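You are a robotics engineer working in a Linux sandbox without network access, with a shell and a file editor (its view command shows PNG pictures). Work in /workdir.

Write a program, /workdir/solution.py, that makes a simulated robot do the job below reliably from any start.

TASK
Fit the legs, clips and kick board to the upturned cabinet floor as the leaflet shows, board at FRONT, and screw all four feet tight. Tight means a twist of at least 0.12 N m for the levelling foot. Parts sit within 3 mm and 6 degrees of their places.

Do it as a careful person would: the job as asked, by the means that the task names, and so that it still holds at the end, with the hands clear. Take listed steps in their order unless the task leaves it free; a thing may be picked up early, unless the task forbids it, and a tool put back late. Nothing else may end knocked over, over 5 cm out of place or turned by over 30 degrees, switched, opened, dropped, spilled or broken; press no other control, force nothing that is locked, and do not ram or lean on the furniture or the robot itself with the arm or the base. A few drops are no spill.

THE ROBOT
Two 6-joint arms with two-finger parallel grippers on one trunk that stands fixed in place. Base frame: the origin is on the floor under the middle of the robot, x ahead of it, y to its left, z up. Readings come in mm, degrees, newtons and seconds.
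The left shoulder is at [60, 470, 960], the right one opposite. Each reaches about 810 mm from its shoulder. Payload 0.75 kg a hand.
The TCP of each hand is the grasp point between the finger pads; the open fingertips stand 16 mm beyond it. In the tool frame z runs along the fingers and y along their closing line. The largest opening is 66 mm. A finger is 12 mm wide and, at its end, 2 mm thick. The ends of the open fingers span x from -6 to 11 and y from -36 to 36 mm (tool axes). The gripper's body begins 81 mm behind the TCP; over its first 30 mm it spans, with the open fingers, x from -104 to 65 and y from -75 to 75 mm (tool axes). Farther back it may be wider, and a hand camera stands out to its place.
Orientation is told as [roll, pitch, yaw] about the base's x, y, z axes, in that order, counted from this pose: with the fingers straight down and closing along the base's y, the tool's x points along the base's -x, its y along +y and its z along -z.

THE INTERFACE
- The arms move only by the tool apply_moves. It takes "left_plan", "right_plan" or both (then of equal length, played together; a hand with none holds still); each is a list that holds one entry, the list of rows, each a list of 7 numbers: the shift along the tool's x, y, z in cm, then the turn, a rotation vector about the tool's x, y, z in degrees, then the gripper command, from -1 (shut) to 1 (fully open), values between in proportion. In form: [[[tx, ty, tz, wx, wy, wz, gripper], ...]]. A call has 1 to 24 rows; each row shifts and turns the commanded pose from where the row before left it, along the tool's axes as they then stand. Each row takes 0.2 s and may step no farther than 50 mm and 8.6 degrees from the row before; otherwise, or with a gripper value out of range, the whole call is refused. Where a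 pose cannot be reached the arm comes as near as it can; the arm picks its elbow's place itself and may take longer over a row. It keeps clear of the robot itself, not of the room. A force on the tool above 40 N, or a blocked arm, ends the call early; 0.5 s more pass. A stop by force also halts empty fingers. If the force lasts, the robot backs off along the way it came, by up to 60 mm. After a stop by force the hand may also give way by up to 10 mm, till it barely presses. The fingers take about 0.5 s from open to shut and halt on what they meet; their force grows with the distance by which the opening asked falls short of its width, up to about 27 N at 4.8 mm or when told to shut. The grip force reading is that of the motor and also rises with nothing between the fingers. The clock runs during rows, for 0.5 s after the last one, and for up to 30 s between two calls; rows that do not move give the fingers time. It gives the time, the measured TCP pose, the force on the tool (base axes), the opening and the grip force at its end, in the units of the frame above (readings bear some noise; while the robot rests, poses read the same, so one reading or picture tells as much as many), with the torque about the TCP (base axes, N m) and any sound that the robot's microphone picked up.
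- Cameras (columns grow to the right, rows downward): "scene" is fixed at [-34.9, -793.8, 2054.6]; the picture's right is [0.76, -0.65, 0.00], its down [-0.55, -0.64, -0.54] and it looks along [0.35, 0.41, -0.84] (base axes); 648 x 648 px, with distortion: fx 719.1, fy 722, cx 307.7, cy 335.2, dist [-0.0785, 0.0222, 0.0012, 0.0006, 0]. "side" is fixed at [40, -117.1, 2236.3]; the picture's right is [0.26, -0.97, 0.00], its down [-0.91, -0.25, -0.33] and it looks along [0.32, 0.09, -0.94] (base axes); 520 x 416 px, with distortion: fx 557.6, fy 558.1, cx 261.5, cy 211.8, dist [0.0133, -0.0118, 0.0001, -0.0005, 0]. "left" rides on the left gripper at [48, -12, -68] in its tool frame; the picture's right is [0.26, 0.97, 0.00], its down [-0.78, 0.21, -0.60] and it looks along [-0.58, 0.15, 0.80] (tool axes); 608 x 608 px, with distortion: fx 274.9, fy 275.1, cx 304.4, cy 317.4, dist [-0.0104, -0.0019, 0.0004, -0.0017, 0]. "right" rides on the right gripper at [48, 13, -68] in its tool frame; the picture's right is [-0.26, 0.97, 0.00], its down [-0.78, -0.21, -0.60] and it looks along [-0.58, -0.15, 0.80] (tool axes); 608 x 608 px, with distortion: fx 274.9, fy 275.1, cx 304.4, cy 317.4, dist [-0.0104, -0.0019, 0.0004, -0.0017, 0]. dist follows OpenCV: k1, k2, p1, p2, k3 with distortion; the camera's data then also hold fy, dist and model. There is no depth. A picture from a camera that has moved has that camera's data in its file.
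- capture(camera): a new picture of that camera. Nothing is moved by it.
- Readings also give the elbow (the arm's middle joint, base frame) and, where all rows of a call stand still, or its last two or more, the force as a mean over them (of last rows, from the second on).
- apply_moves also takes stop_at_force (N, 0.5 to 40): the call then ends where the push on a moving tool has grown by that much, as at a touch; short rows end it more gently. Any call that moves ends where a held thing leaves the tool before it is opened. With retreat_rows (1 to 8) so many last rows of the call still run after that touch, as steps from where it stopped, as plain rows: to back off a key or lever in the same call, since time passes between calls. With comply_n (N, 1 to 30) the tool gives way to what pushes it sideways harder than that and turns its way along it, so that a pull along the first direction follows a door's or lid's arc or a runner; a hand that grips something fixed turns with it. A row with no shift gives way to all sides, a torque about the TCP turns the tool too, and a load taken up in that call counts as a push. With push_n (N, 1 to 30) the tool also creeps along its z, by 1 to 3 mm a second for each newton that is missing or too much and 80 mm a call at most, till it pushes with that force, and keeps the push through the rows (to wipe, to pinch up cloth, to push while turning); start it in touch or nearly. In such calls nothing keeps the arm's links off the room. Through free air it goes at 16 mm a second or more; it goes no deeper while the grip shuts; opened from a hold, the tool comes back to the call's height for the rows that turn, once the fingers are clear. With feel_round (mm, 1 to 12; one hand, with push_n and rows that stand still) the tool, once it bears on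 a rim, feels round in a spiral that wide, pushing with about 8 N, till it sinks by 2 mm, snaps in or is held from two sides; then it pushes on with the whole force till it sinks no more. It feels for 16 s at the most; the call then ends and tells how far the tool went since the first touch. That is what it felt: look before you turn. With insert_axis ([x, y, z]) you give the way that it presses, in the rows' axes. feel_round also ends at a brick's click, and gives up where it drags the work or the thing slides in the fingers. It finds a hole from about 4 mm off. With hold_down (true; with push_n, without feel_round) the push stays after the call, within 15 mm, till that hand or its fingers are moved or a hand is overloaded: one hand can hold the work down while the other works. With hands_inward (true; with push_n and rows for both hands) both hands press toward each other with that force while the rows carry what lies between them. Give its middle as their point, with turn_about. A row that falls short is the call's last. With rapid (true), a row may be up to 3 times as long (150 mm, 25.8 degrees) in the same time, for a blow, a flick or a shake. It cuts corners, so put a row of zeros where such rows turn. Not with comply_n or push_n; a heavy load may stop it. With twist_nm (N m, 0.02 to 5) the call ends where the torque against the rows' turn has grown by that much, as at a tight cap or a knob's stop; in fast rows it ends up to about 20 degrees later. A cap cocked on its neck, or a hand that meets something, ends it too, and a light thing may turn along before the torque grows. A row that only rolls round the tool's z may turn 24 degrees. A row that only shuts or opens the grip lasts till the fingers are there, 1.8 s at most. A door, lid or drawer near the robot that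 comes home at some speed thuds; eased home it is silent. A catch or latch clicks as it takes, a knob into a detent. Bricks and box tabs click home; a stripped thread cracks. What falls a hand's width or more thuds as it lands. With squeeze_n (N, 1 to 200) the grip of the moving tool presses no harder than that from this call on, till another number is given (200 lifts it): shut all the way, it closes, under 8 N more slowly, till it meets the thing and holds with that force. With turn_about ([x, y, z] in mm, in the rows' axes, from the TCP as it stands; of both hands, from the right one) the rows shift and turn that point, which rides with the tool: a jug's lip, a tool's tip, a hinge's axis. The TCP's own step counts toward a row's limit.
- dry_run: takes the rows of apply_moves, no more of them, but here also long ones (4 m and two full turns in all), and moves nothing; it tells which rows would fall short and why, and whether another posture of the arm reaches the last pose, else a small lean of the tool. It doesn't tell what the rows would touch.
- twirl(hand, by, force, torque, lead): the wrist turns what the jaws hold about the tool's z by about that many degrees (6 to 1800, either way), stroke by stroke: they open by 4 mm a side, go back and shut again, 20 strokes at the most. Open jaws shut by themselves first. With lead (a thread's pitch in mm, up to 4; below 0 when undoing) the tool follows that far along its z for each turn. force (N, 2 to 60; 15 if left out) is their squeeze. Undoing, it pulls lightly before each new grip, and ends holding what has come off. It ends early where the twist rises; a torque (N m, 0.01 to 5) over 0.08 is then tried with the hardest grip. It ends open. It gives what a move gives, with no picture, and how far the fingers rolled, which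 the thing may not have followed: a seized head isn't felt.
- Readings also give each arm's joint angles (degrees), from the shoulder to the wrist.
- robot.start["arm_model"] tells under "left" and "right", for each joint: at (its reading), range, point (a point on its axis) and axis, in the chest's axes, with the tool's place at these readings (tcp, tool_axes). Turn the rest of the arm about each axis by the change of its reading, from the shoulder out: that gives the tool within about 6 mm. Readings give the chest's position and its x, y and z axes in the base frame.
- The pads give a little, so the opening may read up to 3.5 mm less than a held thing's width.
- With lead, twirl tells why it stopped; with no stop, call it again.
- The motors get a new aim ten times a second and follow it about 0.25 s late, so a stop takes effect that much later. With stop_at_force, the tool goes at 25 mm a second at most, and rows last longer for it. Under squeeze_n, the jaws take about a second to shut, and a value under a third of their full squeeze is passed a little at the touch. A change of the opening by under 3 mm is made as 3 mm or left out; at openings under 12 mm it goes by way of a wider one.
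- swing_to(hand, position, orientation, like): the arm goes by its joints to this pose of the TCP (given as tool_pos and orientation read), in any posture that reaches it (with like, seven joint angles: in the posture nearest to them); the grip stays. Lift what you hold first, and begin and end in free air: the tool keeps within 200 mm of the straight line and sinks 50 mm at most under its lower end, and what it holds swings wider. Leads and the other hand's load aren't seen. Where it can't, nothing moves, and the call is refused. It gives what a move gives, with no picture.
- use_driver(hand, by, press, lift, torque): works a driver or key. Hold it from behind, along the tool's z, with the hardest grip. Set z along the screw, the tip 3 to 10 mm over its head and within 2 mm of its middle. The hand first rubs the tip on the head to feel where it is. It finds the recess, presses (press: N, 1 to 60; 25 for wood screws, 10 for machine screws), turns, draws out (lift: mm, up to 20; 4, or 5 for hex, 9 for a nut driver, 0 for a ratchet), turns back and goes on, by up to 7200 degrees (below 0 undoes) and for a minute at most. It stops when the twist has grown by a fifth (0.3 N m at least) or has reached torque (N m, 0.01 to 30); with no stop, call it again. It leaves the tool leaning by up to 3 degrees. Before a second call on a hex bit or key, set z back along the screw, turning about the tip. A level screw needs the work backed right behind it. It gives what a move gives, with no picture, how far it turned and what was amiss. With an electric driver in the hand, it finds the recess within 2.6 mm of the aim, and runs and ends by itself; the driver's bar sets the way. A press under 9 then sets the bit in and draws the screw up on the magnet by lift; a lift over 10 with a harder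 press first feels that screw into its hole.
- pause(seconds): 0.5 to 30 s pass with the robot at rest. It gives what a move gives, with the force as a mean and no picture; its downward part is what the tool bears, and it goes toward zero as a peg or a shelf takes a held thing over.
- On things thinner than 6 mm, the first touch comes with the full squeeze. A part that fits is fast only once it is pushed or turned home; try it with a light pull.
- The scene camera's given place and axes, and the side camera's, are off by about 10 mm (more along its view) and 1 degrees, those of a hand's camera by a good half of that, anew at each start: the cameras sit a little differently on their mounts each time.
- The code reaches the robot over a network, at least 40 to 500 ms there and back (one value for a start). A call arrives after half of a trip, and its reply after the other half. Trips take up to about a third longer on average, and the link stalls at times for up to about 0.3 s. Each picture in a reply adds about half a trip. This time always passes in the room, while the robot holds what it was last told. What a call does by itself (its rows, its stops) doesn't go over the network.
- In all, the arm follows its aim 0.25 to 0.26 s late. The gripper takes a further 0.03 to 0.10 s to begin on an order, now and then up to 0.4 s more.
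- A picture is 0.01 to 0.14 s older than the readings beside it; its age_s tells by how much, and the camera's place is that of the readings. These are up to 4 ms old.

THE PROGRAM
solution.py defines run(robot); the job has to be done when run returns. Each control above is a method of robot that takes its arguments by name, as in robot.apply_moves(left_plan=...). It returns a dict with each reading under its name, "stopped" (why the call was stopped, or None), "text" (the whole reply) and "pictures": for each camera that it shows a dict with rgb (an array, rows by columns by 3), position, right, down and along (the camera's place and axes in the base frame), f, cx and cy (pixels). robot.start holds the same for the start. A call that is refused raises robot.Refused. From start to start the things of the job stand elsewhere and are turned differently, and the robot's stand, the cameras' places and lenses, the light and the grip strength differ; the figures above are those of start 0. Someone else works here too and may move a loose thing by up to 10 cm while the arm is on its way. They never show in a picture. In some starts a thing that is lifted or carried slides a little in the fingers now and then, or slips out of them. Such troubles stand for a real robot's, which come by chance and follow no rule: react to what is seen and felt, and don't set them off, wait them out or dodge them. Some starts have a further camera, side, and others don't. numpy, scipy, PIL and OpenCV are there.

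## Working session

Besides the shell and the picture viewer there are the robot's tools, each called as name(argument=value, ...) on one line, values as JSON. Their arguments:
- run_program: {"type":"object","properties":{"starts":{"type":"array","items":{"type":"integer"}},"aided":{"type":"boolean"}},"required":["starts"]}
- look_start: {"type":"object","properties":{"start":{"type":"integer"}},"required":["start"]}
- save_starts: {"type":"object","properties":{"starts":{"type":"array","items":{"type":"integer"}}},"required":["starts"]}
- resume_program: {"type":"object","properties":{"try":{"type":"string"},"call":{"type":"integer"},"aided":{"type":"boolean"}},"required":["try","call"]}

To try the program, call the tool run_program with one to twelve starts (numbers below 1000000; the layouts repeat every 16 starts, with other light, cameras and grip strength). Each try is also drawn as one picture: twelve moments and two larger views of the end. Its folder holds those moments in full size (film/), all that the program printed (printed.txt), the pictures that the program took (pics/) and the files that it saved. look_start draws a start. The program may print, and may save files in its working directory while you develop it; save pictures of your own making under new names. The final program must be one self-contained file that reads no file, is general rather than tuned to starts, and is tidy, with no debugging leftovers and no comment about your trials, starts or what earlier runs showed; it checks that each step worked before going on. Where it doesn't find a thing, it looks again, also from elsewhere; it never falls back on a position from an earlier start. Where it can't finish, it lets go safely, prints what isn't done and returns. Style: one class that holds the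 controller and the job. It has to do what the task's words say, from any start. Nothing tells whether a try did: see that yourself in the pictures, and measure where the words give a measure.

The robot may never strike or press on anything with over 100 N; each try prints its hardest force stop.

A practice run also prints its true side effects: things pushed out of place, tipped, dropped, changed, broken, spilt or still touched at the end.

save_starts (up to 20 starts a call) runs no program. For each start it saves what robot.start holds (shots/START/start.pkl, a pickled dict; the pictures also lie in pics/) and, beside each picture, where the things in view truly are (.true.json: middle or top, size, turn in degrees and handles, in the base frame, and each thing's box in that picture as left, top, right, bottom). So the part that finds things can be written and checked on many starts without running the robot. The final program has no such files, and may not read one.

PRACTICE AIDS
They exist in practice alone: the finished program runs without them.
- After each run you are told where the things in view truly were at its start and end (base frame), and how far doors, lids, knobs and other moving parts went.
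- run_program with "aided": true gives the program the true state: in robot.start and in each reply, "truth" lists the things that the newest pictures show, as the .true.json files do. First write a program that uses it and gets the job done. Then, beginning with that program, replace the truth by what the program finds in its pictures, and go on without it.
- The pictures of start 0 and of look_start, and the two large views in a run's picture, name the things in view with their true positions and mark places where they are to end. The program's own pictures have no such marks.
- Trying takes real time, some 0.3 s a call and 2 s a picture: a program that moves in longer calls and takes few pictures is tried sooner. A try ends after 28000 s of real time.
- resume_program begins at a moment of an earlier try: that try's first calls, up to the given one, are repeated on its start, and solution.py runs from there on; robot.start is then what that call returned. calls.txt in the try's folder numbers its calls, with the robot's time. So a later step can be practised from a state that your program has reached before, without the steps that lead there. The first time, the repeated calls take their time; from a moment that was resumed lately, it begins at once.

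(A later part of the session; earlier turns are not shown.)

```bash
cd /workdir && cat src/50_motion.py src/60_seeing.py src/70_planning.py src/80_handling.py
```

```text
    # ------------------------------------------------------------ moving

    def note(self, arm, reply):
        self.reading = reply
        self.moved_to(arm, self.read_pose(arm.side))

    def width(self, arm):
        return self.reading[arm.side + '_width']

    def slack(self, arm, q, sense=0, push=0):
        """By how much the joints' aims must lead them: against sag, friction and a push down."""
        lever = levers(arm.shoulder, q, 120)
        lead = SAG * lever + (FRICTION + FRICTION_BY_LOAD * np.abs(lever)) * sense
        lead += np.where(sense > 0, arm.trim[1], np.where(sense < 0, arm.trim[0], arm.trim.mean(0)))
        return lead + push * levers(arm.shoulder, q) / STIFFNESS

    def take_over(self, arm):
        """Makes the commanded pose known by commanding the pose that the arm has."""
        T = forward(arm.shoulder, arm.q + self.slack(arm, arm.q))
        angles = Rotation.from_matrix(T[:3, :3] @ FINGERS_DOWN).as_euler('xyz', degrees=True)
        arm.command = T
        try:
            self.note(arm, self.robot.swing_to(hand=arm.side, position=T[:3, 3].tolist(),
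                                               orientation=angles.tolist()))
        except self.robot.Refused:
            arm.command = self.read_pose(arm.side)

    def send(self, arm, steps, **options):
        """Commands pairs of joint aims and finger opening; False if the robot broke off."""
        rows = []
        for aim, opening in steps:
            start, goal = arm.command, forward(arm.shoulder, aim)
            step = untwist(inv(start) @ goal)
            count = int(max(np.linalg.norm(step[:3]) / 49, np.linalg.norm(step[3:]) / 8.5)) + 1
            for k in range(1, count + 1):
                T = between(start, goal, k / count)
                row = untwist(inv(arm.command) @ T) / (10, 10, 10, 1, 1, 1)
                rows.append(row.tolist() + [float(2 * opening / FULL_OPENING - 1)])
                arm.command, arm.opening = T, opening
        for k in range(0, len(rows), 24):
            self.note(arm, self.robot.apply_moves(**{arm.side + '_plan': [rows[k:k + 24]]}, **options))
            if self.reading['stopped'] or any('out of reach' in key for key in self.reading):
                self.take_over(arm)
                return False
        return True

    def aims(self, arm, path, start):
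        """Aims that lead the joints along a path, and the way that each joint went last."""
        aims, sense = [], np.zeros(6)
        for q in path:
            going = np.abs(q - start) > 0.04
            sense, start = np.where(going, np.sign(q - start), sense), np.where(going, q, start)
            aims.append(q + self.slack(arm, q, sense))
        return aims, sense

    def follow(self, arm, path, opening=None, free=True, rest=True):
        """Moves along joint positions and rests at the last; in free air it learns the friction."""
        opening = arm.opening if opening is None else opening
        aims, sense = self.aims(arm, path, arm.q)
        aims += [aims[-1], path[-1] + self.slack(arm, path[-1])] if rest else []
        if not self.send(arm, [(aim, opening) for aim in aims]):
            return False
        if free:
            arm.trim += LEARNING * np.clip(path[-1] - arm.q, -1, 1) * [sense < 0, sense > 0]
        return True

    def line(self, arm, start, goal, step=30):
        """Joint positions along a straight move of the tool."""
        move = untwist(inv(start) @ goal)
        count = int(max(np.linalg.norm(move[:3]) / step, np.linalg.norm(move[3:]) / 6)) + 1
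        return [self.joints_for(arm, between(start, goal, k / count)) for k in range(1, count + 1)]

    def arc(self, arm, start, goal):
        """Joint positions along a move in which all joints turn evenly."""
        poses = [forward(arm.shoulder, q) for q in np.linspace(start, goal, 9)]
        steps = np.array([untwist(inv(A) @ B) for A, B in zip(poses, poses[1:])])
        longest = 8 * np.linalg.norm(steps.reshape(-1, 2, 3), axis=2).max(0)
        count = int(max(*longest / (40, 7), np.abs(goal - start).max() / 12)) + 1
        return list(np.linspace(start, goal, count + 1)[1:])

    def set_fingers(self, arm, opening):
        aim = arm.q + self.slack(arm, arm.q)
        self.send(arm, [(aim, opening)] * 3)

    def shift(self, arm, T, step=30, **options):
        return self.follow(arm, self.line(arm, self.pose_of(arm), T, step), **options)

    def miss(self, arm, T):
        """How far the tool is from a pose: sideways, upward and in angle."""
        now = self.pose_of(arm)
        return (np.linalg.norm(now[:2, 3] - T[:2, 3]), now[2, 3] - T[2, 3],
                np.linalg.norm(untwist(inv(now) @ T)[3:]))

    def settle(self, arm, T, sideways=0.8, upward=2.0):
        """Repeats a short move until the soft joints have truly come to the pose."""
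        for _ in range(5):
            off, above, angle = self.miss(arm, T)
            log('   settle', np.array([off, above, angle]))
            if off < sideways and abs(above) < upward and angle < 1:
                return
            self.shift(arm, T, 10)

    def press(self, arm, T, force):
        """Sinks to a pose, pushes down there with about this force, and lets the push go."""
        path = self.line(arm, self.pose_of(arm), T, 5)
        aims, sense = self.aims(arm, path, arm.q)
        pushes = np.linspace(0, force, int(force / 3) + 2)[1:].tolist() + [force] * 2
        aims += [path[-1] + self.slack(arm, path[-1], sense, push) for push in pushes]
        self.send(arm, [(aim, arm.opening) for aim in aims])
        log('   pressed', np.array(self.miss(arm, T)), self.reading[arm.side + '_force'], self.reading[arm.side + '_ft_torque'])
        self.set_fingers(arm, arm.opening)

    # ------------------------------------------------------------ seeing

    def capture(self, arm):
        view = read_picture(self.robot.capture(camera=arm.side)['pictures'][arm.side])
        view.read, view.opening = view.told @ inv(arm.told_mount), self.width(arm)
        return view

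    def camera(self, arm):
        return self.pose_of(arm) @ arm.mount

    def scene(self, arm):
        back = inv(self.camera(arm))
        return ([(thing.kind, back @ self.pose_of(thing)) for thing in self.things]
                + [('table', back @ pose((0, 0, TABLE_Z)))])

    def open_view(self, arm, view):
        self.moved_to(arm, view.read)
        hide_fingers(view, arm.mount, view.opening)

    def correct(self, arm, view, chosen):
        """Moves all poses until the outlines of the chosen things fit; gives the new covariance."""
        size = len(self.covariance)
        errors = {i: self.errors_between(self.things[i], arm) for i in chosen}
        change, spread, scene = np.zeros(size), self.covariance, self.scene(arm)
        for i in chosen:
            T, E = scene[i][1], errors[i]
            outline = contour(view, scene, i)
            if len(outline.points) < FEW_POINTS:
                continue
            J, S = twist_rows(edge_rows(view, T, outline, 1), T), E @ spread @ E.T
            if np.mean((J @ S * J).sum(1)) > 1.5 ** 2:
                step, support = align(view, T, outline, 2 * S)
                if support > 0.25:
                    A = 30 * J.T @ J / len(J)
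                    gain = spread @ E.T @ np.linalg.solve(np.eye(6) + A @ S, A)
                    self.nudge(gain @ step)
                    change, spread, scene = change + gain @ step, spread - gain @ E @ spread, self.scene(arm)
        shares = {}
        for reach in (4, 4, 3, 2.5, 2, 2):
            scene = self.scene(arm)
            if reach in (4, 2.5):
                outlines = {i: contour(view, scene, i) for i in chosen}
            information, pull, shares = np.zeros((size, size)), np.zeros(size), {}
            for i, outline in outlines.items():
                if len(outline.points) >= FEW_POINTS:
                    T, E = scene[i][1], errors[i]
                    rows = edge_rows(view, T, outline, reach)
                    J = twist_rows(rows, T)
                    weighted = J.T * rows.weight * EDGE_WEIGHT
                    limit = np.linalg.inv(np.eye(6) + weighted @ J * SHAPE_SPREAD ** 2)
                    information += E.T @ limit @ weighted @ J @ E
                    pull -= E.T @ limit @ weighted @ rows.miss
                    shares[i] = rows.share, len(J)
            spread = np.linalg.solve(np.eye(size) + self.covariance @ information, self.covariance)
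            step = spread @ (pull + information @ change) - change
            self.nudge(step)
            change += step
        return (spread + spread.T) / 2, shares

    def fit(self, arm, view):
        """Corrects the filter by a picture, and marks each thing as seen, missed or out of sight."""
        errors, poses = [a.errors for a in self.arms], [thing.local for thing in self.things]
        chosen, missed = list(range(len(self.things))), []
        while True:
            spread, shares = self.correct(arm, view, chosen)
            poor = [i for i, (share, _) in shares.items() if share < POOR_FIT]
            if not poor:
                break
            missed, chosen = missed + poor, [i for i in shares if i not in poor]
            for a, e in zip(self.arms, errors):
                a.errors = e
            for thing, T in zip(self.things, poses):
                thing.local = T
        self.covariance = spread
        for i, thing in enumerate(self.things):
            thing.seen, thing.missed = i in shares, i in missed
        return shares

    # ------------------------------------------------------------ planning

    def obstacles(self, without=None):
        return ([(thing.kind, self.pose_of(thing)) for thing in self.things if thing is not without]
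                + [('table', pose((0, 0, TABLE_Z)))]
                + [('leaflet', self.pose_of(panel) @ LEAFLET) for panel in self.all_of('panel')])

    def room(self, arm, tools, opening, obstacles, load=()):
        """The gaps that the hand and the points of its load leave to each obstacle at each pose."""
        points = np.vstack([hand_points(opening), np.reshape(load, (-1, 3))])
        cloud = (points @ tools[:, :3, :3].transpose(0, 2, 1) + tools[:, None, :3, 3]).reshape(-1, 3)
        return np.array([gaps(kind, T, cloud).reshape(len(tools), -1).min(1) for kind, T in obstacles])

    def strain(self, arm, tools, tilt):
        """A cost for each tool pose: of nearing the joints' limits, of a twisted wrist, of another tilt."""
        fingers = tools[:, :3, 2]
        wrists = tools[:, :3, 3] - HAND * fingers - arm.shoulder - arm.errors[:3]
        span = np.linalg.norm(wrists, axis=1)
        corner = (span ** 2 + UPPER_ARM ** 2 - FOREARM ** 2) / (2 * span * UPPER_ARM)
        lean = np.degrees(np.arccos(wrists[:, 2] / span) - np.arccos(corner.clip(-1, 1))) - ELBOW_OFFSET
        spare = np.minimum(REACH - span, 4 * (JOINT_HIGH[1] - lean + arm.errors[[4, 9]].sum()))
        heading = np.cross(tools[:, :3, 1], (0, 0, 1))
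        twisted = np.degrees(np.arccos((heading * unit(wrists * (1, 1, 0))).sum(1).clip(-1, 1)))
        tilted = np.degrees(np.arccos(-fingers[:, 2].clip(-1, 1)))
        cost = 4 * np.exp(-spare.clip(0) / 8) + (twisted / 50) ** 2 + ((tilted - tilt) / 20) ** 2
        return np.where((spare > 0) & (twisted < 150), cost, np.inf)

    def within_limits(self, arm, T):
        q = inverse(arm.shoulder, T)[2:]
        return (q > JOINT_LOW[2:]).all() and (q < JOINT_HIGH[2:]).all()

    def grip_costs(self, arm, thing, T, rough=False):
        """The cost of each grip on the thing at pose T; a rough one leaves the surroundings out."""
        part = PARTS[thing.kind]
        tools = T @ part.grips.poses
        cost = self.strain(arm, tools.reshape(-1, 4, 4), part.tilt).reshape(len(tools), -1) + part.grips.extra
        usable = cost < 14
        cost[~usable] = np.inf
        if usable.any() and not rough:
            room = self.room(arm, tools[usable], part.opening, self.obstacles(thing))
            own = self.room(arm, tools[usable], part.opening, [(thing.kind, T)])[0]
            fine = (room.min(0) > 3) & (own > 3) & [self.within_limits(arm, tool) for tool in tools[usable]]
            cost[usable] += np.where(fine, crowding(room), np.inf)
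        return cost

    def family_costs(self, thing, T, rough=False):
        """For both arms, the least cost among grips that differ only by a turn that doesn't show."""
        alike = 360 // PARTS[thing.kind].period
        return np.array([self.grip_costs(arm, thing, T, rough).reshape(alike, -1).min(0) for arm in self.arms])

    def spots(self, kind):
        """Poses on the panel and on the table at which such a thing would stand firmly."""
        panel = self.pose_of(self.panel)
        base = [(-8, -50, 0), (-8, 50, 0)] if kind == 'board' else [(0, 0, 0)]
        for x in range(-205, 120, 20):
            for y in range(-340, 341, 20):
                for yaw in PARTS[kind].yaws:
                    spot = upright((x, y, 0), yaw)
                    if (np.abs(apply(spot, base)) <= (118 if kind == 'board' else 108, 125, 0)).all():
                        yield panel @ raised(spot, PANEL_TOP)
                    elif all(cv2.pointPolygonTest(self.table, p[:2].tolist(), True) > 12
                             for p in apply(panel @ spot, base)):
                        yield panel @ spot

    def is_free(self, thing, T):
        hull = apply(T, HULLS[thing.kind].clip((-np.inf, -np.inf, 8)))
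        return all(gaps(kind, other, hull).min() > 6 for kind, other in self.obstacles(thing))

    def plan_route(self, thing, goal):
        """The first carry on the thing's best way to the goal, which may lead over spots between."""
        places = [self.pose_of(thing), goal]
        costs = np.array([self.family_costs(thing, T) for T in places])
        if costs.sum(0).min() > DETOUR + 2 * costs.min((1, 2)).sum():
            places += list(self.spots(thing.kind))
            costs = np.array(list(costs) + [self.family_costs(thing, T, True) + 1.5 for T in places[2:]])
        costs, checked = costs.reshape(len(places), -1), {0, 1}
        while True:
            cost, hold, route = cheapest_route(costs)
            if cost == np.inf:
                return Record(cost=cost)
            if checked.issuperset(route):
                break
            k = next(k for k in route if k not in checked)
            costs[k] = self.family_costs(thing, places[k]).ravel() if self.is_free(thing, places[k]) else np.inf
            checked.add(k)
        side, family = divmod(hold, costs.shape[1] // 2)
        own = self.grip_costs(self.arms[side], thing, places[0]).reshape(-1, costs.shape[1] // 2)
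        grip = PARTS[thing.kind].grips.poses.reshape(len(own), -1, 4, 4)[np.argmin(own[:, family]), family]
        return Record(cost=cost, arm=self.arms[side], grip=grip, spot=places[route[0]] if route else None)

    def travel(self, arm, goal, opening=None):
        """Goes up, across at the lowest height that clears everything, and down to the goal."""
        start, obstacles = self.pose_of(arm), self.obstacles(arm.held)
        load = apply(arm.held.local, HULLS[arm.held.kind]) if arm.held else ()
        for height in np.arange(min(start[2, 3], goal[2, 3]), TABLE_Z + 330, 15).tolist() + [TABLE_Z + 330]:
            up, over = (raised(T, max(0, height - T[2, 3])) for T in (start, goal))
            corner = self.joints_for(arm, up)
            across = self.arc(arm, corner, self.joints_for(arm, over))
            tools = np.array([self.true_tool(arm, q) for q in [corner] + across])
            if self.room(arm, tools, FULL_OPENING, obstacles, load).min() > 22:
                break
        rise = self.line(arm, start, up) + [corner] if up[2, 3] > start[2, 3] else []
        sink = [across[-1]] + self.line(arm, over, goal) if over[2, 3] > goal[2, 3] else []
        return self.follow(arm, rise + across + sink, opening)

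    # ------------------------------------------------------------ handling

    def look(self, arm):
        view = self.capture(arm)
        self.open_view(arm, view)
        for thing in self.things:
            if thing is arm.held:
                self.loosen(thing, IN_HAND, self.pose_of(arm))
            elif not thing.fitted:
                self.loosen(thing, AT_REST)
        self.fit(arm, view)
        return view

    def pick(self, arm, thing, grip):
        part = PARTS[thing.kind]
        self.travel(arm, raised(self.pose_of(thing) @ grip, part.hover), part.opening)
        self.look(arm)
        self.settle(arm, raised(self.pose_of(thing) @ grip, part.hover), 2, 6)
        self.shift(arm, raised(self.pose_of(thing) @ grip, 4), 15)
        self.look(arm)
        self.settle(arm, self.pose_of(thing) @ grip, 1.2, 1.5)
        self.set_fingers(arm, 0)
        log('   width', self.width(arm), self.reading[arm.side + '_grasp_force'])
        self.reparent(thing, arm)
        arm.held = thing
        self.loosen(thing, (1, 2, 1, 2, 2, 2), self.pose_of(arm))
        self.shift(arm, raised(self.pose_of(arm), 12), 10, free=False)
        self.look(arm)

    def tool_for(self, arm, goal):
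        """The tool's pose at which the thing in the hand has the goal's, or one that looks the same."""
        thing = arm.held
        period = PARTS[thing.kind].period
        tools = np.array([goal @ upright((0, 0, 0), turn) @ inv(thing.local) for turn in range(0, 360, period)])
        cost = self.strain(arm, tools, 0)
        room = self.room(arm, tools, PARTS[thing.kind].opening, self.obstacles(thing))
        cost += ((7 / room.clip(0.5)) ** 2).sum(0)
        return np.argmin(cost) * period

    def lower(self, arm, place, entry, force):
        """Brings the held thing over a place on the panel and down to it; it meets it entry mm up."""
        thing = arm.held
        place = place @ upright((0, 0, 0), self.tool_for(arm, self.pose_of(self.panel) @ place))

        def tool(height):
            return raised(self.pose_of(self.panel) @ place, height) @ inv(thing.local)

        self.travel(arm, tool(entry + 20))
        self.look(arm)
        self.shift(arm, tool(entry + 8), 10)
        self.look(arm)
        self.settle(arm, tool(entry + 6), 0.7, 2.5)
        self.press(arm, tool(0), force)
        self.loosen(self.panel, (1, 1, 0, 0, 0, 0.3))
        self.look(arm)
        log('   seat', untwist(inv(self.pose_of(self.panel) @ place) @ self.pose_of(thing)))

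    def release(self, arm, parent):
        thing = arm.held
        self.reparent(thing, parent)
        arm.held = None
        self.set_fingers(arm, PARTS[thing.kind].opening)
        self.loosen(thing, (1, 1, 1, 2, 2, 2))
        self.shift(arm, raised(self.pose_of(arm), 30), 10, free=False)
        self.look(arm)
        log('   released', untwist(thing.local))

    def park(self, arm):
        self.travel(arm, hand_pose((260, 450 * arm.outward, 1040), 0, 0))

    def fetch(self, thing, place):
        while True:
            plan = self.plan_route(thing, self.pose_of(self.panel) @ place)
            if plan.cost == np.inf:
                raise Stuck('no way')
            log('plan', thing.kind, plan.arm.side, plan.cost, plan.direct, np.degrees(np.arccos(-plan.grip[2, 2])))
            for other in self.arms:
                if other is not plan.arm and self.pose_of(other)[0, 3] > 275:
                    self.park(other)
            spot = inv(self.pose_of(self.panel)) @ plan.goal
            self.pick(plan.arm, thing, plan.grip)
            if plan.direct:
                return plan.arm
            self.lower(plan.arm, spot, 0, 1)
            self.release(plan.arm, self.panel)

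    def prepare(self):
        for arm in self.arms:
            self.take_over(arm)
        self.park(self.arms[1])
        for arm in self.arms:
            views = []
            for (x, y, z), heading, tilt in SURVEY:
                self.travel(arm, hand_pose((x, y * arm.outward, z), heading * arm.outward, tilt))
                views.append(self.capture(arm))
                if len(views) == 1:
                    self.set_fingers(arm, 0)
                    shut = self.capture(arm)
                    self.set_fingers(arm, FULL_OPENING)
            arm.mount, share = calibrate_mount(views, shut, arm.told_mount)
            log('mount', arm.side, untwist(inv(arm.told_mount) @ arm.mount), share)
            for view in views:
                self.open_view(arm, view)
                self.fit(arm, view)
            self.park(arm)


IN_HAND = (1.5, 0.1, 1.5, 0.3, 3, 0.3)
AT_REST = (0.1, 0.1, 0, 0, 0, 0.05)
SURVEY = (((400, 170, 1020), -30, -5), ((440, 290, 990), 0, -5), ((520, 230, 960), -10, -5))
```

```bash
cd /workdir && cat dev/rec.py dev/wrap.py dev/off.py dev/draw.py dev/x2.py dev/x3.py dev/x5.py dev/t7.py fits.py mont.py par.sh; ls runs runs/007_start1 runs/007_start1/pics
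```

```text
# ======================================================================== development only
import pickle, time, traceback, sys, os
np.set_printoptions(precision=2, suppress=True, linewidth=200)


class Recorder:
    """Passes calls on to the robot and keeps the replies (without pixels)."""
    def __init__(s, robot):
        s.r = robot; s.Refused = robot.Refused; s.start = robot.start; s.n = 0
        s.log = [dict(name='start', args={}, reply=s.strip(robot.start))]
        s.truth = robot.start.get('truth')
    def strip(s, r):
        r = dict(r); r['pictures'] = {c: {k: v for k, v in p.items() if k != 'rgb'} for c, p in r.get('pictures', {}).items()}
        return r
    def __getattr__(s, name):
        def call(**k):
            s.n += 1
            try: r = getattr(s.r, name)(**k)
            except s.Refused as e:
                print('!! refused', name, e); s.log.append(dict(name=name, args=k, refused=str(e))); raise
            s.log.append(dict(name=name, args=k, reply=s.strip(r)))
            if r.get('truth'): s.truth = r['truth']
            if r.get('stopped'): print(f'!! [{s.n}] stopped:', r['stopped'])
            for key in r:
                if 'reach' in key or 'sound' in key or 'heard' in key: print(f'!! [{s.n}]', key, r[key])
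            return r
        return call
    def save(s): pickle.dump(s.log, open('log.pkl', 'wb'))

# ---- development: logging, checkpoints, drawings
LOG = open('debug.txt', 'w'); R = None
def log(*a):
    print(f'[{R.n}]' if R else '', *[round(x, 2) if isinstance(x, (float, np.floating)) else x for x in a], file=LOG, flush=True)
exec(open('/workdir/dev/draw.py').read())
_fit = Fitter.fit
def fit(self, arm, view):
    s = _fit(self, arm, view)
    log('  fit', arm.side, ' '.join(f'{self.things[i].kind[0]}{i}:{v[0]:.2f}/{v[1]}' for i, v in s.items()), 'MISSED', [f'{t.kind}{i}' for i, t in enumerate(self.things) if t.missed])
    cv2.imwrite(f'fit_{R.n:04d}_{sum(1 for x in os.listdir(".") if x.startswith(f"fit_{R.n:04d}"))}.jpg', drawn(self, arm, view, 1.5, str(R.n))[:700], [1, 88])
    return s
Fitter.fit = fit
def checkpoint(f, name):
    d = {k: v for k, v in f.__dict__.items() if k != 'robot'}
    pickle.dump((R.n, d), open(f'cp_{name}.pkl', 'wb')); log('CHECKPOINT', name, 'call', R.n, 'time', f.reading['time'])
def begin(robot):
    global R
    R = Recorder(robot)
    if robot.start['time'] > 0.5:
        f = Fitter.__new__(Fitter); R.n, d = pickle.load(open(open('/workdir/resume.txt').read().strip(), 'rb')); f.__dict__.update(d); f.robot = R
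        log('resumed', f.reading['time'], robot.start['time']); f.resumed = True
    else:
        f = Fitter(R); f.resumed = False
    return f
def from_truth(f):
    tt = true_things(R.truth); tt.sort(key=lambda t: ['panel', 'board', 'rest', 'leg', 'foot', 'clip'].index(t[0]))
    for k, T, _ in tt: f.new_thing(k, T)
    log('things', [k for k, _, _ in tt])
def show_truth(kinds=('panel',)):
    for t in R.truth or []:
        if NAMES.get(t['name']) in kinds: log('   truth', {k: v for k, v in t.items() if k not in ('box', 'size', 'handles')})
"""Offline helpers: load the program and a recorded run."""
import glob, pickle, sys, time, os
import numpy as np, cv2
sys.path.insert(0, '/workdir')
from mont import mont, gam, plot
for f in sorted(glob.glob('/workdir/src/*.py')): pass
exec(compile(''.join(open(f).read() for f in sorted(glob.glob('/workdir/src/*.py'))), 'src', 'exec'))
exec(open('/workdir/dev/draw.py').read())
np.set_printoptions(precision=2, suppress=True, linewidth=200)

def load(run):
    L = pickle.load(open(run + '/log.pkl', 'rb'))
    files = {c: sorted(glob.glob(run + f'/pics/*_{c}.png'), key=lambda f: int(os.path.basename(f).split('_')[0])) for c in ('left', 'right')}
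    for n, e in enumerate(L):
        for c, p in e.get('reply', {}).get('pictures', {}).items():
            if c in ('left', 'right'):
                p['file'] = files[c].pop(0); p['rgb'] = cv2.imread(p['file'])[..., ::-1].copy()
    return L

class Fake:
    class Refused(Exception): pass
    def __init__(s, L): s.L = L; s.start = L[0]['reply']; s.n = 0
    def __getattr__(s, name):
        def call(**k):
            s.n += 1; e = s.L[s.n]; assert e['name'] == name, (s.n, name, e['name'])
            if 'refused' in e: raise s.Refused(e['refused'])
            return e['reply']
        return call

def views_of(f, L):
    out = {a.side: [] for a in f.arms}
    for n, e in enumerate(L):
        if e['name'] == 'capture':
            arm = f.arms[e['args']['camera'] == 'right']; f.robot.n = n - 1
            v = f.capture(arm); v.n = n; out[arm.side].append(v)
        elif 'reply' in e: f.reading = e['reply']
    return out

def start_truth(n):
    import json
    T = {}
    for p in glob.glob(f'/workdir/shots/{n % 16}/pics/*.true.json'):
        for t in json.load(open(p))['things']: T[(t['name'], tuple(t['centre']))] = t
    tt = true_things(T.values()); tt.sort(key=lambda t: ['panel', 'board', 'rest', 'leg', 'foot', 'clip'].index(t[0]))
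    return tt
NAMES = {'cabinet floor panel': 'panel', 'cabinet leg': 'leg', 'kick board clip': 'clip', 'oak kick board': 'board', 'levelling foot': 'foot', 'board rest': 'rest'}
MIDDLE = dict(panel=(0, 0, 19), leg=(0, 0, 43), clip=(-11.75, 0, 7), board=(0, 0, 46), foot=(0, 0, 18), rest=(-7.5, 0, 13))
def true_things(truth):
    out = []
    for t in truth:
        k = NAMES.get(t['name'])
        if k: out.append((k, upright(t['centre'], t['yaw'] + 90) @ pose(-np.array(MIDDLE[k])), t.get('tilt', 0)))
    return out
def drawn(f, arm, view, scale=2, text=''):
    im = (255 * (view.image[..., ::-1] / 255.) ** 0.7).astype(np.uint8)
    im = cv2.resize(im, None, fx=scale, fy=scale, interpolation=cv2.INTER_CUBIC)
    scene = f.scene(arm)
    P = lambda p: tuple(np.round(((p + 0.5) * scale - 0.5) * 8).astype(int).tolist())
    for i in range(len(f.things)):
        o = contour(view, scene, i)
        if len(o.points) < 3: continue
        r = edge_rows(view, scene[i][1], o, 2); px = project(view, r.points)
        for p, w, m in zip(px, r.weight, r.miss):
            cv2.circle(im, P(p), 6, (0, 255, 0) if w > 0.1 and abs(m) < 1.2 else (0, 0, 255), -1, cv2.LINE_AA, 3)
    cv2.putText(im, text, (5, 22), 0, 0.7, (0, 255, 255), 2)
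    return im

def run(robot):
    f = begin(robot)
    try:
        from_truth(f); f.prepare(); checkpoint(f, 'surveyed')
        for k, s in enumerate([('rear', 'right'), ('front', 'right')]):
            th = min([t for t in f.all_of('leg') if not t.fitted], key=lambda t: np.linalg.norm(f.pose_of(t)[:2, 3] - (300, 0)))
            place = pose((*SOCKETS[s], SOCKET_FLOOR))
            arm = f.fetch(th, place); checkpoint(f, f'held{k}')
            f.lower(arm, place, 16, (8, 20)[k]); show_truth(('panel', 'leg'))
            f.release(arm, f.panel); th.fitted = True; show_truth(('panel', 'leg')); checkpoint(f, f'leg{k}')
        f.park(arm)
    except Exception: log(traceback.format_exc())
    finally: R.save()

def run(robot):
    f = begin(robot)
    try:
        near = lambda kind: min([t for t in f.all_of(kind) if not t.fitted], key=lambda t: np.linalg.norm(f.pose_of(t)[:2, 3] - (300, 0)))
        def fix(th, place):
            turn = round(yaw_of(th.local) / 90) * 90 if th.kind == 'leg' else 0
            f.constrain(th, lambda T: untwist(inv(place @ upright((0, 0, 0), turn)) @ T), (0.3, 0.3, 0.1, 0.3, 0.3, 1 if th.kind == 'leg' else 20))
            th.fitted = True
        for th in f.all_of('leg'):
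            if th.fitted: f.loosen(th, (1, 1, 3, 1, 1, 1)); fix(th, pose((*min(SOCKETS.values(), key=lambda s: np.linalg.norm(th.local[:2, 3] - s)), SOCKET_FLOOR)))
        for k, s in enumerate([('rear', 'left'), ('front', 'left')]):
            th = near('leg'); place = pose((*SOCKETS[s], SOCKET_FLOOR))
            arm = f.fetch(th, place); f.lower(arm, place, 16, 10); f.release(arm, f.panel); fix(th, place); checkpoint(f, f'leg{k+2}')
        show_truth(('panel', 'leg'))
        for k, s in enumerate([('front', 'right'), ('front', 'left')]):
            th = near('clip'); place = pose((*SOCKETS[s], CLIP_SEAT))
            arm = f.fetch(th, place); f.lower(arm, place, 66, 5); show_truth(('clip',)); f.release(arm, f.panel); th.fitted = True; show_truth(('clip',)); checkpoint(f, f'clip{k}')
        th = near('board'); place = pose((-104, 0, PANEL_TOP))
        arm = f.fetch(th, place); checkpoint(f, 'heldboard'); show_truth(('board',)); f.lower(arm, place, 10, 5); show_truth(('board', 'clip')); f.release(arm, f.panel); th.fitted = True; show_truth(('board', 'clip')); checkpoint(f, 'board')
    except Exception: log(traceback.format_exc())
    finally: R.save()

def run(robot):
    f = begin(robot)
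    try:
        f.things = [t for i, t in enumerate(f.things) if i not in (5, 12)]
        th = min(f.all_of('foot'), key=lambda t: np.linalg.norm(f.pose_of(t)[:2, 3] - (300, 0)))
        place = pose((*SOCKETS['front', 'right'], 100))
        PARTS['foot'].tilt = 10
        arm = f.fetch(th, place); checkpoint(f, 'heldfoot'); f.lower(arm, place, 8, 2)
        def tr(): return [(t['centre'], t['yaw'], t['tilt']) for t in R.truth if t['name'] == 'levelling foot' and t['centre'][2] > 800] + [(t['centre'], t['yaw']) for t in R.truth if 'panel' in t['name']]
        log(tr()); f.reparent(th, f.panel); arm.held = None; f.set_fingers(arm, 66); f.loosen(th, (1, 1, 4, 2, 2, 0)); f.look(arm); log(tr(), untwist(th.local)); checkpoint(f, 'onleg')
        cost = f.grip_costs(arm, th, f.pose_of(f.panel) @ place).reshape(36, -1); log('\n', np.minimum(cost, 99).round().astype(int))
        def tool(h, dz=0):
            c = apply(f.pose_of(f.panel), (*SOCKETS['front', 'right'], th.local[2, 3] + 31 + dz))
            return hand_pose(c, h, 10) @ pose((-3.5, 0, -4))
        h = yaw_of(f.pose_of(arm) @ pose(axes=FINGERS_DOWN))
        for k in range(10):
            f.follow(arm, [f.joints_for(arm, tool(a)) for a in np.linspace(h, 90, 14)[1:]]); f.loosen(th, (.2, .2, 1, .3, .3, 0)); f.look(arm); log('open', tr(), untwist(th.local))
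            f.settle(arm, tool(90), 1, 1.5); f.set_fingers(arm, 0); h = -30
            f.follow(arm, [f.joints_for(arm, tool(a, (a - 90) / 120)) for a in np.linspace(90, h, 18)[1:]], free=False)
            log('stroke', np.array(f.miss(arm, tool(h))), f.width(arm), f.reading['right_force'], f.reading['right_ft_torque'])
            f.set_fingers(arm, 66); checkpoint(f, f'stroke{k}')
        f.look(arm); log(tr())
    except Exception: log(traceback.format_exc())
    finally: R.save()
exec(open('/workdir/dev/off.py').read())
L=load('runs/007_start1')
def desc(f,p,th):
    if p.cost==np.inf: return 'NONE'
    T=f.pose_of(th)@p.grip; S=None if p.spot is None else inv(f.pose_of(f.panel))@p.spot
    return f"{p.arm.side[0]}{'H' if p.grip[2,3]>65 and th.kind=='leg' else ''}{np.degrees(np.arccos(-T[2,2])):.0f}/{p.cost:.0f}"+('' if S is None else '>(%.0f,%.0f%s,%.0f)'%(*S[:2,3],'T' if S[2,3]<5 else '',yaw_of(S)))
for n in map(int,sys.argv[1:]):
    f=Fitter(Fake(L)); t0=time.time()
    for k,T,_ in start_truth(n): f.new_thing(k,T)
    ys=[t.local[1,3] for t in f.things]; x0=390 if n==14 else 340; f.table=np.float32([(x0,min(ys)-15),(760,min(ys)-15),(760,max(ys)),(x0,max(ys))])
    P=f.pose_of(f.panel); out=[]
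    def do(kind,goal):
        loose=[t for t in f.all_of(kind) if not t.fitted]
        def key(t):
            a,b=f.family_costs(t,f.pose_of(t)),f.family_costs(t,goal); return min((a+b).min(),a.min()+b.min()+10,a.min()+1000)
        th=min(loose,key=key); s=''
        for _ in range(3):
            p=f.plan_route(th,goal); s+=desc(f,p,th)+' '
            if p.cost==np.inf or p.spot is None: break
            th.local=p.spot
        th.local=goal; th.fitted=True; out.append(kind[0]+':'+s)
    order=[('rear','left'),('rear','right'),('front','left'),('front','right')]
    for s in order: do('leg',P@pose((*SOCKETS[s],SOCKET_FLOOR)))
    for s in order[:1:-1]: do('clip',P@pose((*SOCKETS[s],CLIP_SEAT)))
    do('board',P@pose((-104,0,18)))
    for s in order: do('foot',P@pose((*SOCKETS[s],92)))
    print(n,P[:2,3],f'{time.time()-t0:.0f}s','|'.join(out),flush=True)
import sys,glob,cv2
from mont import mont
d=sys.argv[1]; cols=int(sys.argv[2]); sc=float(sys.argv[3]); ims=[]
for n in sys.argv[4:]:
    for p in sorted(glob.glob(f'{d}/fit_{int(n):04d}_*.jpg')): ims.append(cv2.imread(p))
mont(ims,cols,'v/a.png',sc)
import cv2,numpy as np,sys
def gam(im,g=0.6): return (255*(im/255.)**g).astype(np.uint8)
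def mont(ims,cols,path,scale=1):
    h=max(i.shape[0] for i in ims); w=max(i.shape[1] for i in ims)
    ims=[cv2.copyMakeBorder(i,0,h-i.shape[0],0,w-i.shape[1],0) for i in ims]
    while len(ims)%cols: ims.append(np.zeros_like(ims[0]))
    m=np.vstack([np.hstack(ims[i:i+cols]) for i in range(0,len(ims),cols)])
    if scale!=1: m=cv2.resize(m,None,fx=scale,fy=scale,interpolation=cv2.INTER_CUBIC if scale>1 else cv2.INTER_AREA)
    cv2.imwrite(path,m)
def plot(x,y,c=None,title='',W=260,H=220,line=False):
    x=np.asarray(x,float);y=np.asarray(y,float)
    im=np.full((H,W,3),255,np.uint8); x0,x1,y0,y1=np.nanmin(x),np.nanmax(x),np.nanmin(y),np.nanmax(y)
    X=lambda v:int(40+(v-x0)/(x1-x0+1e-9)*(W-50)); Y=lambda v:int(H-20-(v-y0)/(y1-y0+1e-9)*(H-42))
    if x0<0<x1: cv2.line(im,(X(0),20),(X(0),H-20),(200,200,200))
    if y0<0<y1: cv2.line(im,(40,Y(0)),(W-10,Y(0)),(200,200,200))
    cols=[(200,0,0),(0,0,220),(0,150,0),(0,150,200),(150,0,150),(0,0,0)]
    for i in range(len(x)):
        if np.isfinite(x[i]+y[i]):
            cv2.circle(im,(X(x[i]),Y(y[i])),2,cols[int(c[i])%6 if c is not None else 0],-1)
            if line and i: cv2.line(im,(X(x[i-1]),Y(y[i-1])),(X(x[i]),Y(y[i])),(150,150,150))
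    T=lambda s,p:cv2.putText(im,s,p,0,0.38,(0,0,0),1,cv2.LINE_AA)
    T(title,(40,12));T(f'{x0:.3g}',(35,H-5));T(f'{x1:.3g}',(W-40,H-5));T(f'{y0:.3g}',(0,H-20));T(f'{y1:.3g}',(0,28))
    return im
if __name__=='__main__':
    d=sys.argv[1]; cols=int(sys.argv[2]); sc=float(sys.argv[3])
    import glob
    ims=[]
    for n in sys.argv[4:]:
        f=glob.glob(f'{d}/pics/{n}*.png')[0]
        im=gam(cv2.imread(f)); cv2.putText(im,n,(5,20),0,0.6,(0,255,255),2); ims.append(im)
    mont(ims,cols,'v/a.png',sc)
#!/bin/bash
export OMP_NUM_THREADS=1 OPENBLAS_NUM_THREADS=1
s=$1; shift; a=(); b=(); i=0; for x in "$@"; do if (( i++ % 2 )); then b+=($x); else a+=($x); fi; done
python3 $s "${a[@]}" > /tmp/a.txt 2>&1 & python3 $s "${b[@]}" > /tmp/b.txt 2>&1; wait; cat /tmp/a.txt /tmp/b.txt
runs:
002_start0
003_start0
004_start0
005_start0
006_start0
006_start10
006_start12
006_start4
007_start1
007_start11
007_start13
007_start14
007_start15
007_start2
007_start3
007_start5
007_start6
007_start7
007_start8
007_start9
008_start0
009_start0
010_start0
011_start0
012_start0
013_start0

runs/007_start1:
calls.txt
film
film.png
log.pkl
pics
printed.txt
solution.py

runs/007_start1/pics:
000_left.json
000_left.png
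000_right.json
000_right.png
000_scene.json
000_scene.png
000_side.json
000_side.png
006_left.json
006_left.png
008_left.json
008_left.png
012_left.json
012_left.png
014_left.json
014_left.png
016_left.json
016_left.png
021_right.json
021_right.png
023_right.json
023_right.png
027_right.json
027_right.png
029_right.json
029_right.png
031_right.json
031_right.png
```

```bash
cd /workdir && python3 mont.py runs/007_start1 4 0.6 006 012 014 016 021 027 029 031 && cat dev/t3.py dev/t5.py | head -80; ls start0/pics; ls shots/0/pics
```

```text
exec(open('/workdir/dev/off.py').read())
import collections
D=collections.defaultdict(list)
def stats(f,arm,v):
    scene=f.scene(arm)
    for i,th in enumerate(f.things):
        if not th.seen: continue
        o=contour(v,scene,i); T=scene[i][1]; r=edge_rows(v,T,o,2.5); sl=r.slope@T[:3,:3]
        for p,m,w,s,d in zip(o.points,r.miss,r.weight,sl,r.points[:,2]):
            if w<0.1 or d>220: continue
            for j,so in enumerate(SHAPES[th.kind]):
                if so.form=='cylinder':
                    q=p[:2]-so.centre; rr=np.linalg.norm(q)
                    for R in (so.radius,so.bore):
                        if R and abs(rr-R)<1e-3 and so.z0-1e-3<=p[2]<=so.z1+1e-3:
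                            key=(th.kind,'cyl',R,round(p[2],1) if min(abs(p[2]-so.z0),abs(p[2]-so.z1))<1e-3 else 'side'); D[key].append((s[:2]@q/rr,s[2],-m))
                elif so.form=='box':
                    at=(np.abs(p-so.low)<1e-3)*-1+(np.abs(p-so.high)<1e-3)
                    if (at!=0).sum()==2 and (p>so.low-1e-3).all() and (p<so.high+1e-3).all():
                        size=tuple((so.high-so.low).round(1).tolist())
                        if at[2]: k=0 if at[0] else 1; D[(th.kind,size,'xy'[k]+(str(at[k]) if th.kind in('board','rest') and k==0 else ''),round(p[2],1))].append((s[k]*at[k],s[2],-m))
                        else: D[(th.kind,size,'x,y','side')].append((s[0]*at[0],s[1]*at[1],-m))
def report():
    for k in sorted(D,key=str):
        a=np.array(D[k])
        if len(a)<25: continue
        w=np.ones(len(a))
        for _ in range(5):
            x=np.linalg.solve((a[:,:2].T*w)@a[:,:2]+np.diag([1,0.05*len(a)]),(a[:,:2].T*w)@a[:,2]); e=a[:,2]-a[:,:2]@x; w=1/(1+(e/0.6)**2)
        print(tuple(float(v) if isinstance(v,np.floating) else v for v in k),len(a),'out,up',x,'mad',round(np.median(np.abs(e)),2))
if __name__=='__main__':
  for run in ('runs/006_start0','runs/006_start4','runs/006_start10','runs/006_start12'):
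    L=load(run); f=Fitter(Fake(L)); V=views_of(f,L)
    tt=true_things(L[0]['reply']['truth']); tt.sort(key=lambda t:['panel','board','rest','leg','foot','clip'].index(t[0]))
    for k,T,_ in tt: f.new_thing(k,T)
    if run[-1]=='0' and run[-2]=='t':
        G=pickle.load(open('geo.pkl','rb'))
        for i,g in enumerate(G):
            h='left' if i<23 else 'right'; arm=f.arms[i>=23]
            if i in (1,2,24,25,16,17,18) or i>=29+3: continue
            v=read_picture(g['pics'][h]); v.read=v.told@inv(arm.told_mount); v.opening=66; v.n=100+i; V[h].append(v)
    for arm in f.arms:
        arm.mount,sh=calibrate_mount(V[arm.side][:5],arm.told_mount)
        for v in V[arm.side]:
            f.open_view(arm,v); s=f.fit(arm,v); stats(f,arm,v)
  report()
exec(open('/workdir/dev/off.py').read())
S={}
for run in sorted(glob.glob('runs/007_*')):
    n=int(run.split('start')[1]); L=load(run); f=Fitter(Fake(L)); V=views_of(f,L); tt=start_truth(n)
    for k,T,_ in tt: f.new_thing(k,T)
    for arm in f.arms:
        vs=V[arm.side]; shut=vs.pop(1)
        arm.mount,sh=calibrate_mount(vs,shut,arm.told_mount); print(n,arm.side,untwist(inv(arm.told_mount)@arm.mount),round(sh,2),end=' ')
        for v in vs:
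            f.open_view(arm,v); s=f.fit(arm,v); print([t.kind for t in f.things if t.missed] or '',end='')
            px=np.mgrid[2:608:3,2:608:3].reshape(2,-1).T.astype(float); px=px[in_sight(v,px)]; rays=rays_of(v,px)
            d,face,idx=cast(f.scene(arm),rays); W=apply(f.camera(arm),rays*np.minimum(d,2000)[:,None])
            ok=(W[:,0]>385)&(W[:,0]<700)&(W[:,1]>-300)&(W[:,1]<370)
            c=np.log(sample(cv2.GaussianBlur(v.image,(0,0),1),px)+10); ref=np.median(c[ok&(face//2==3)],0)
            for fa in np.unique(face[ok]): S.setdefault(fa,[]).append((c[ok&(face==fa)]-ref)[::3 if fa//2 in (2,3) else 1])
            S.setdefault(99,[]).append(ref[None])
        print('err',arm.errors[3:9])
    print('    worst',max((round(float(np.linalg.norm(th.local[:3,3]-T[:3,3]-(f.things[0].local[:3,3]-tt[0][1][:3,3]))),1),k) for th,(k,T,_) in zip(f.things,tt)))
for fa in sorted(S):
    a=np.vstack(S[fa]); F=np.c_[a.mean(1),a[:,1]-(a[:,0]+a[:,2])/2,a[:,0]-a[:,2]]
    print(MATERIALS[fa//2] if fa<99 else 'ref',fa%2,len(a),*[f'{nm} {np.percentile(F[:,k],[5,25,50,75,95])}' for k,nm in enumerate(('L','G','RB'))])
000_left.json
000_left.png
000_right.json
000_right.png
000_scene.json
000_scene.png
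000_side.json
000_side.png
000_left.json
000_left.png
000_left.true.json
000_right.json
000_right.png
000_right.true.json
000_scene.json
000_scene.png
000_scene.true.json
000_side.json
000_side.png
000_side.true.json
```

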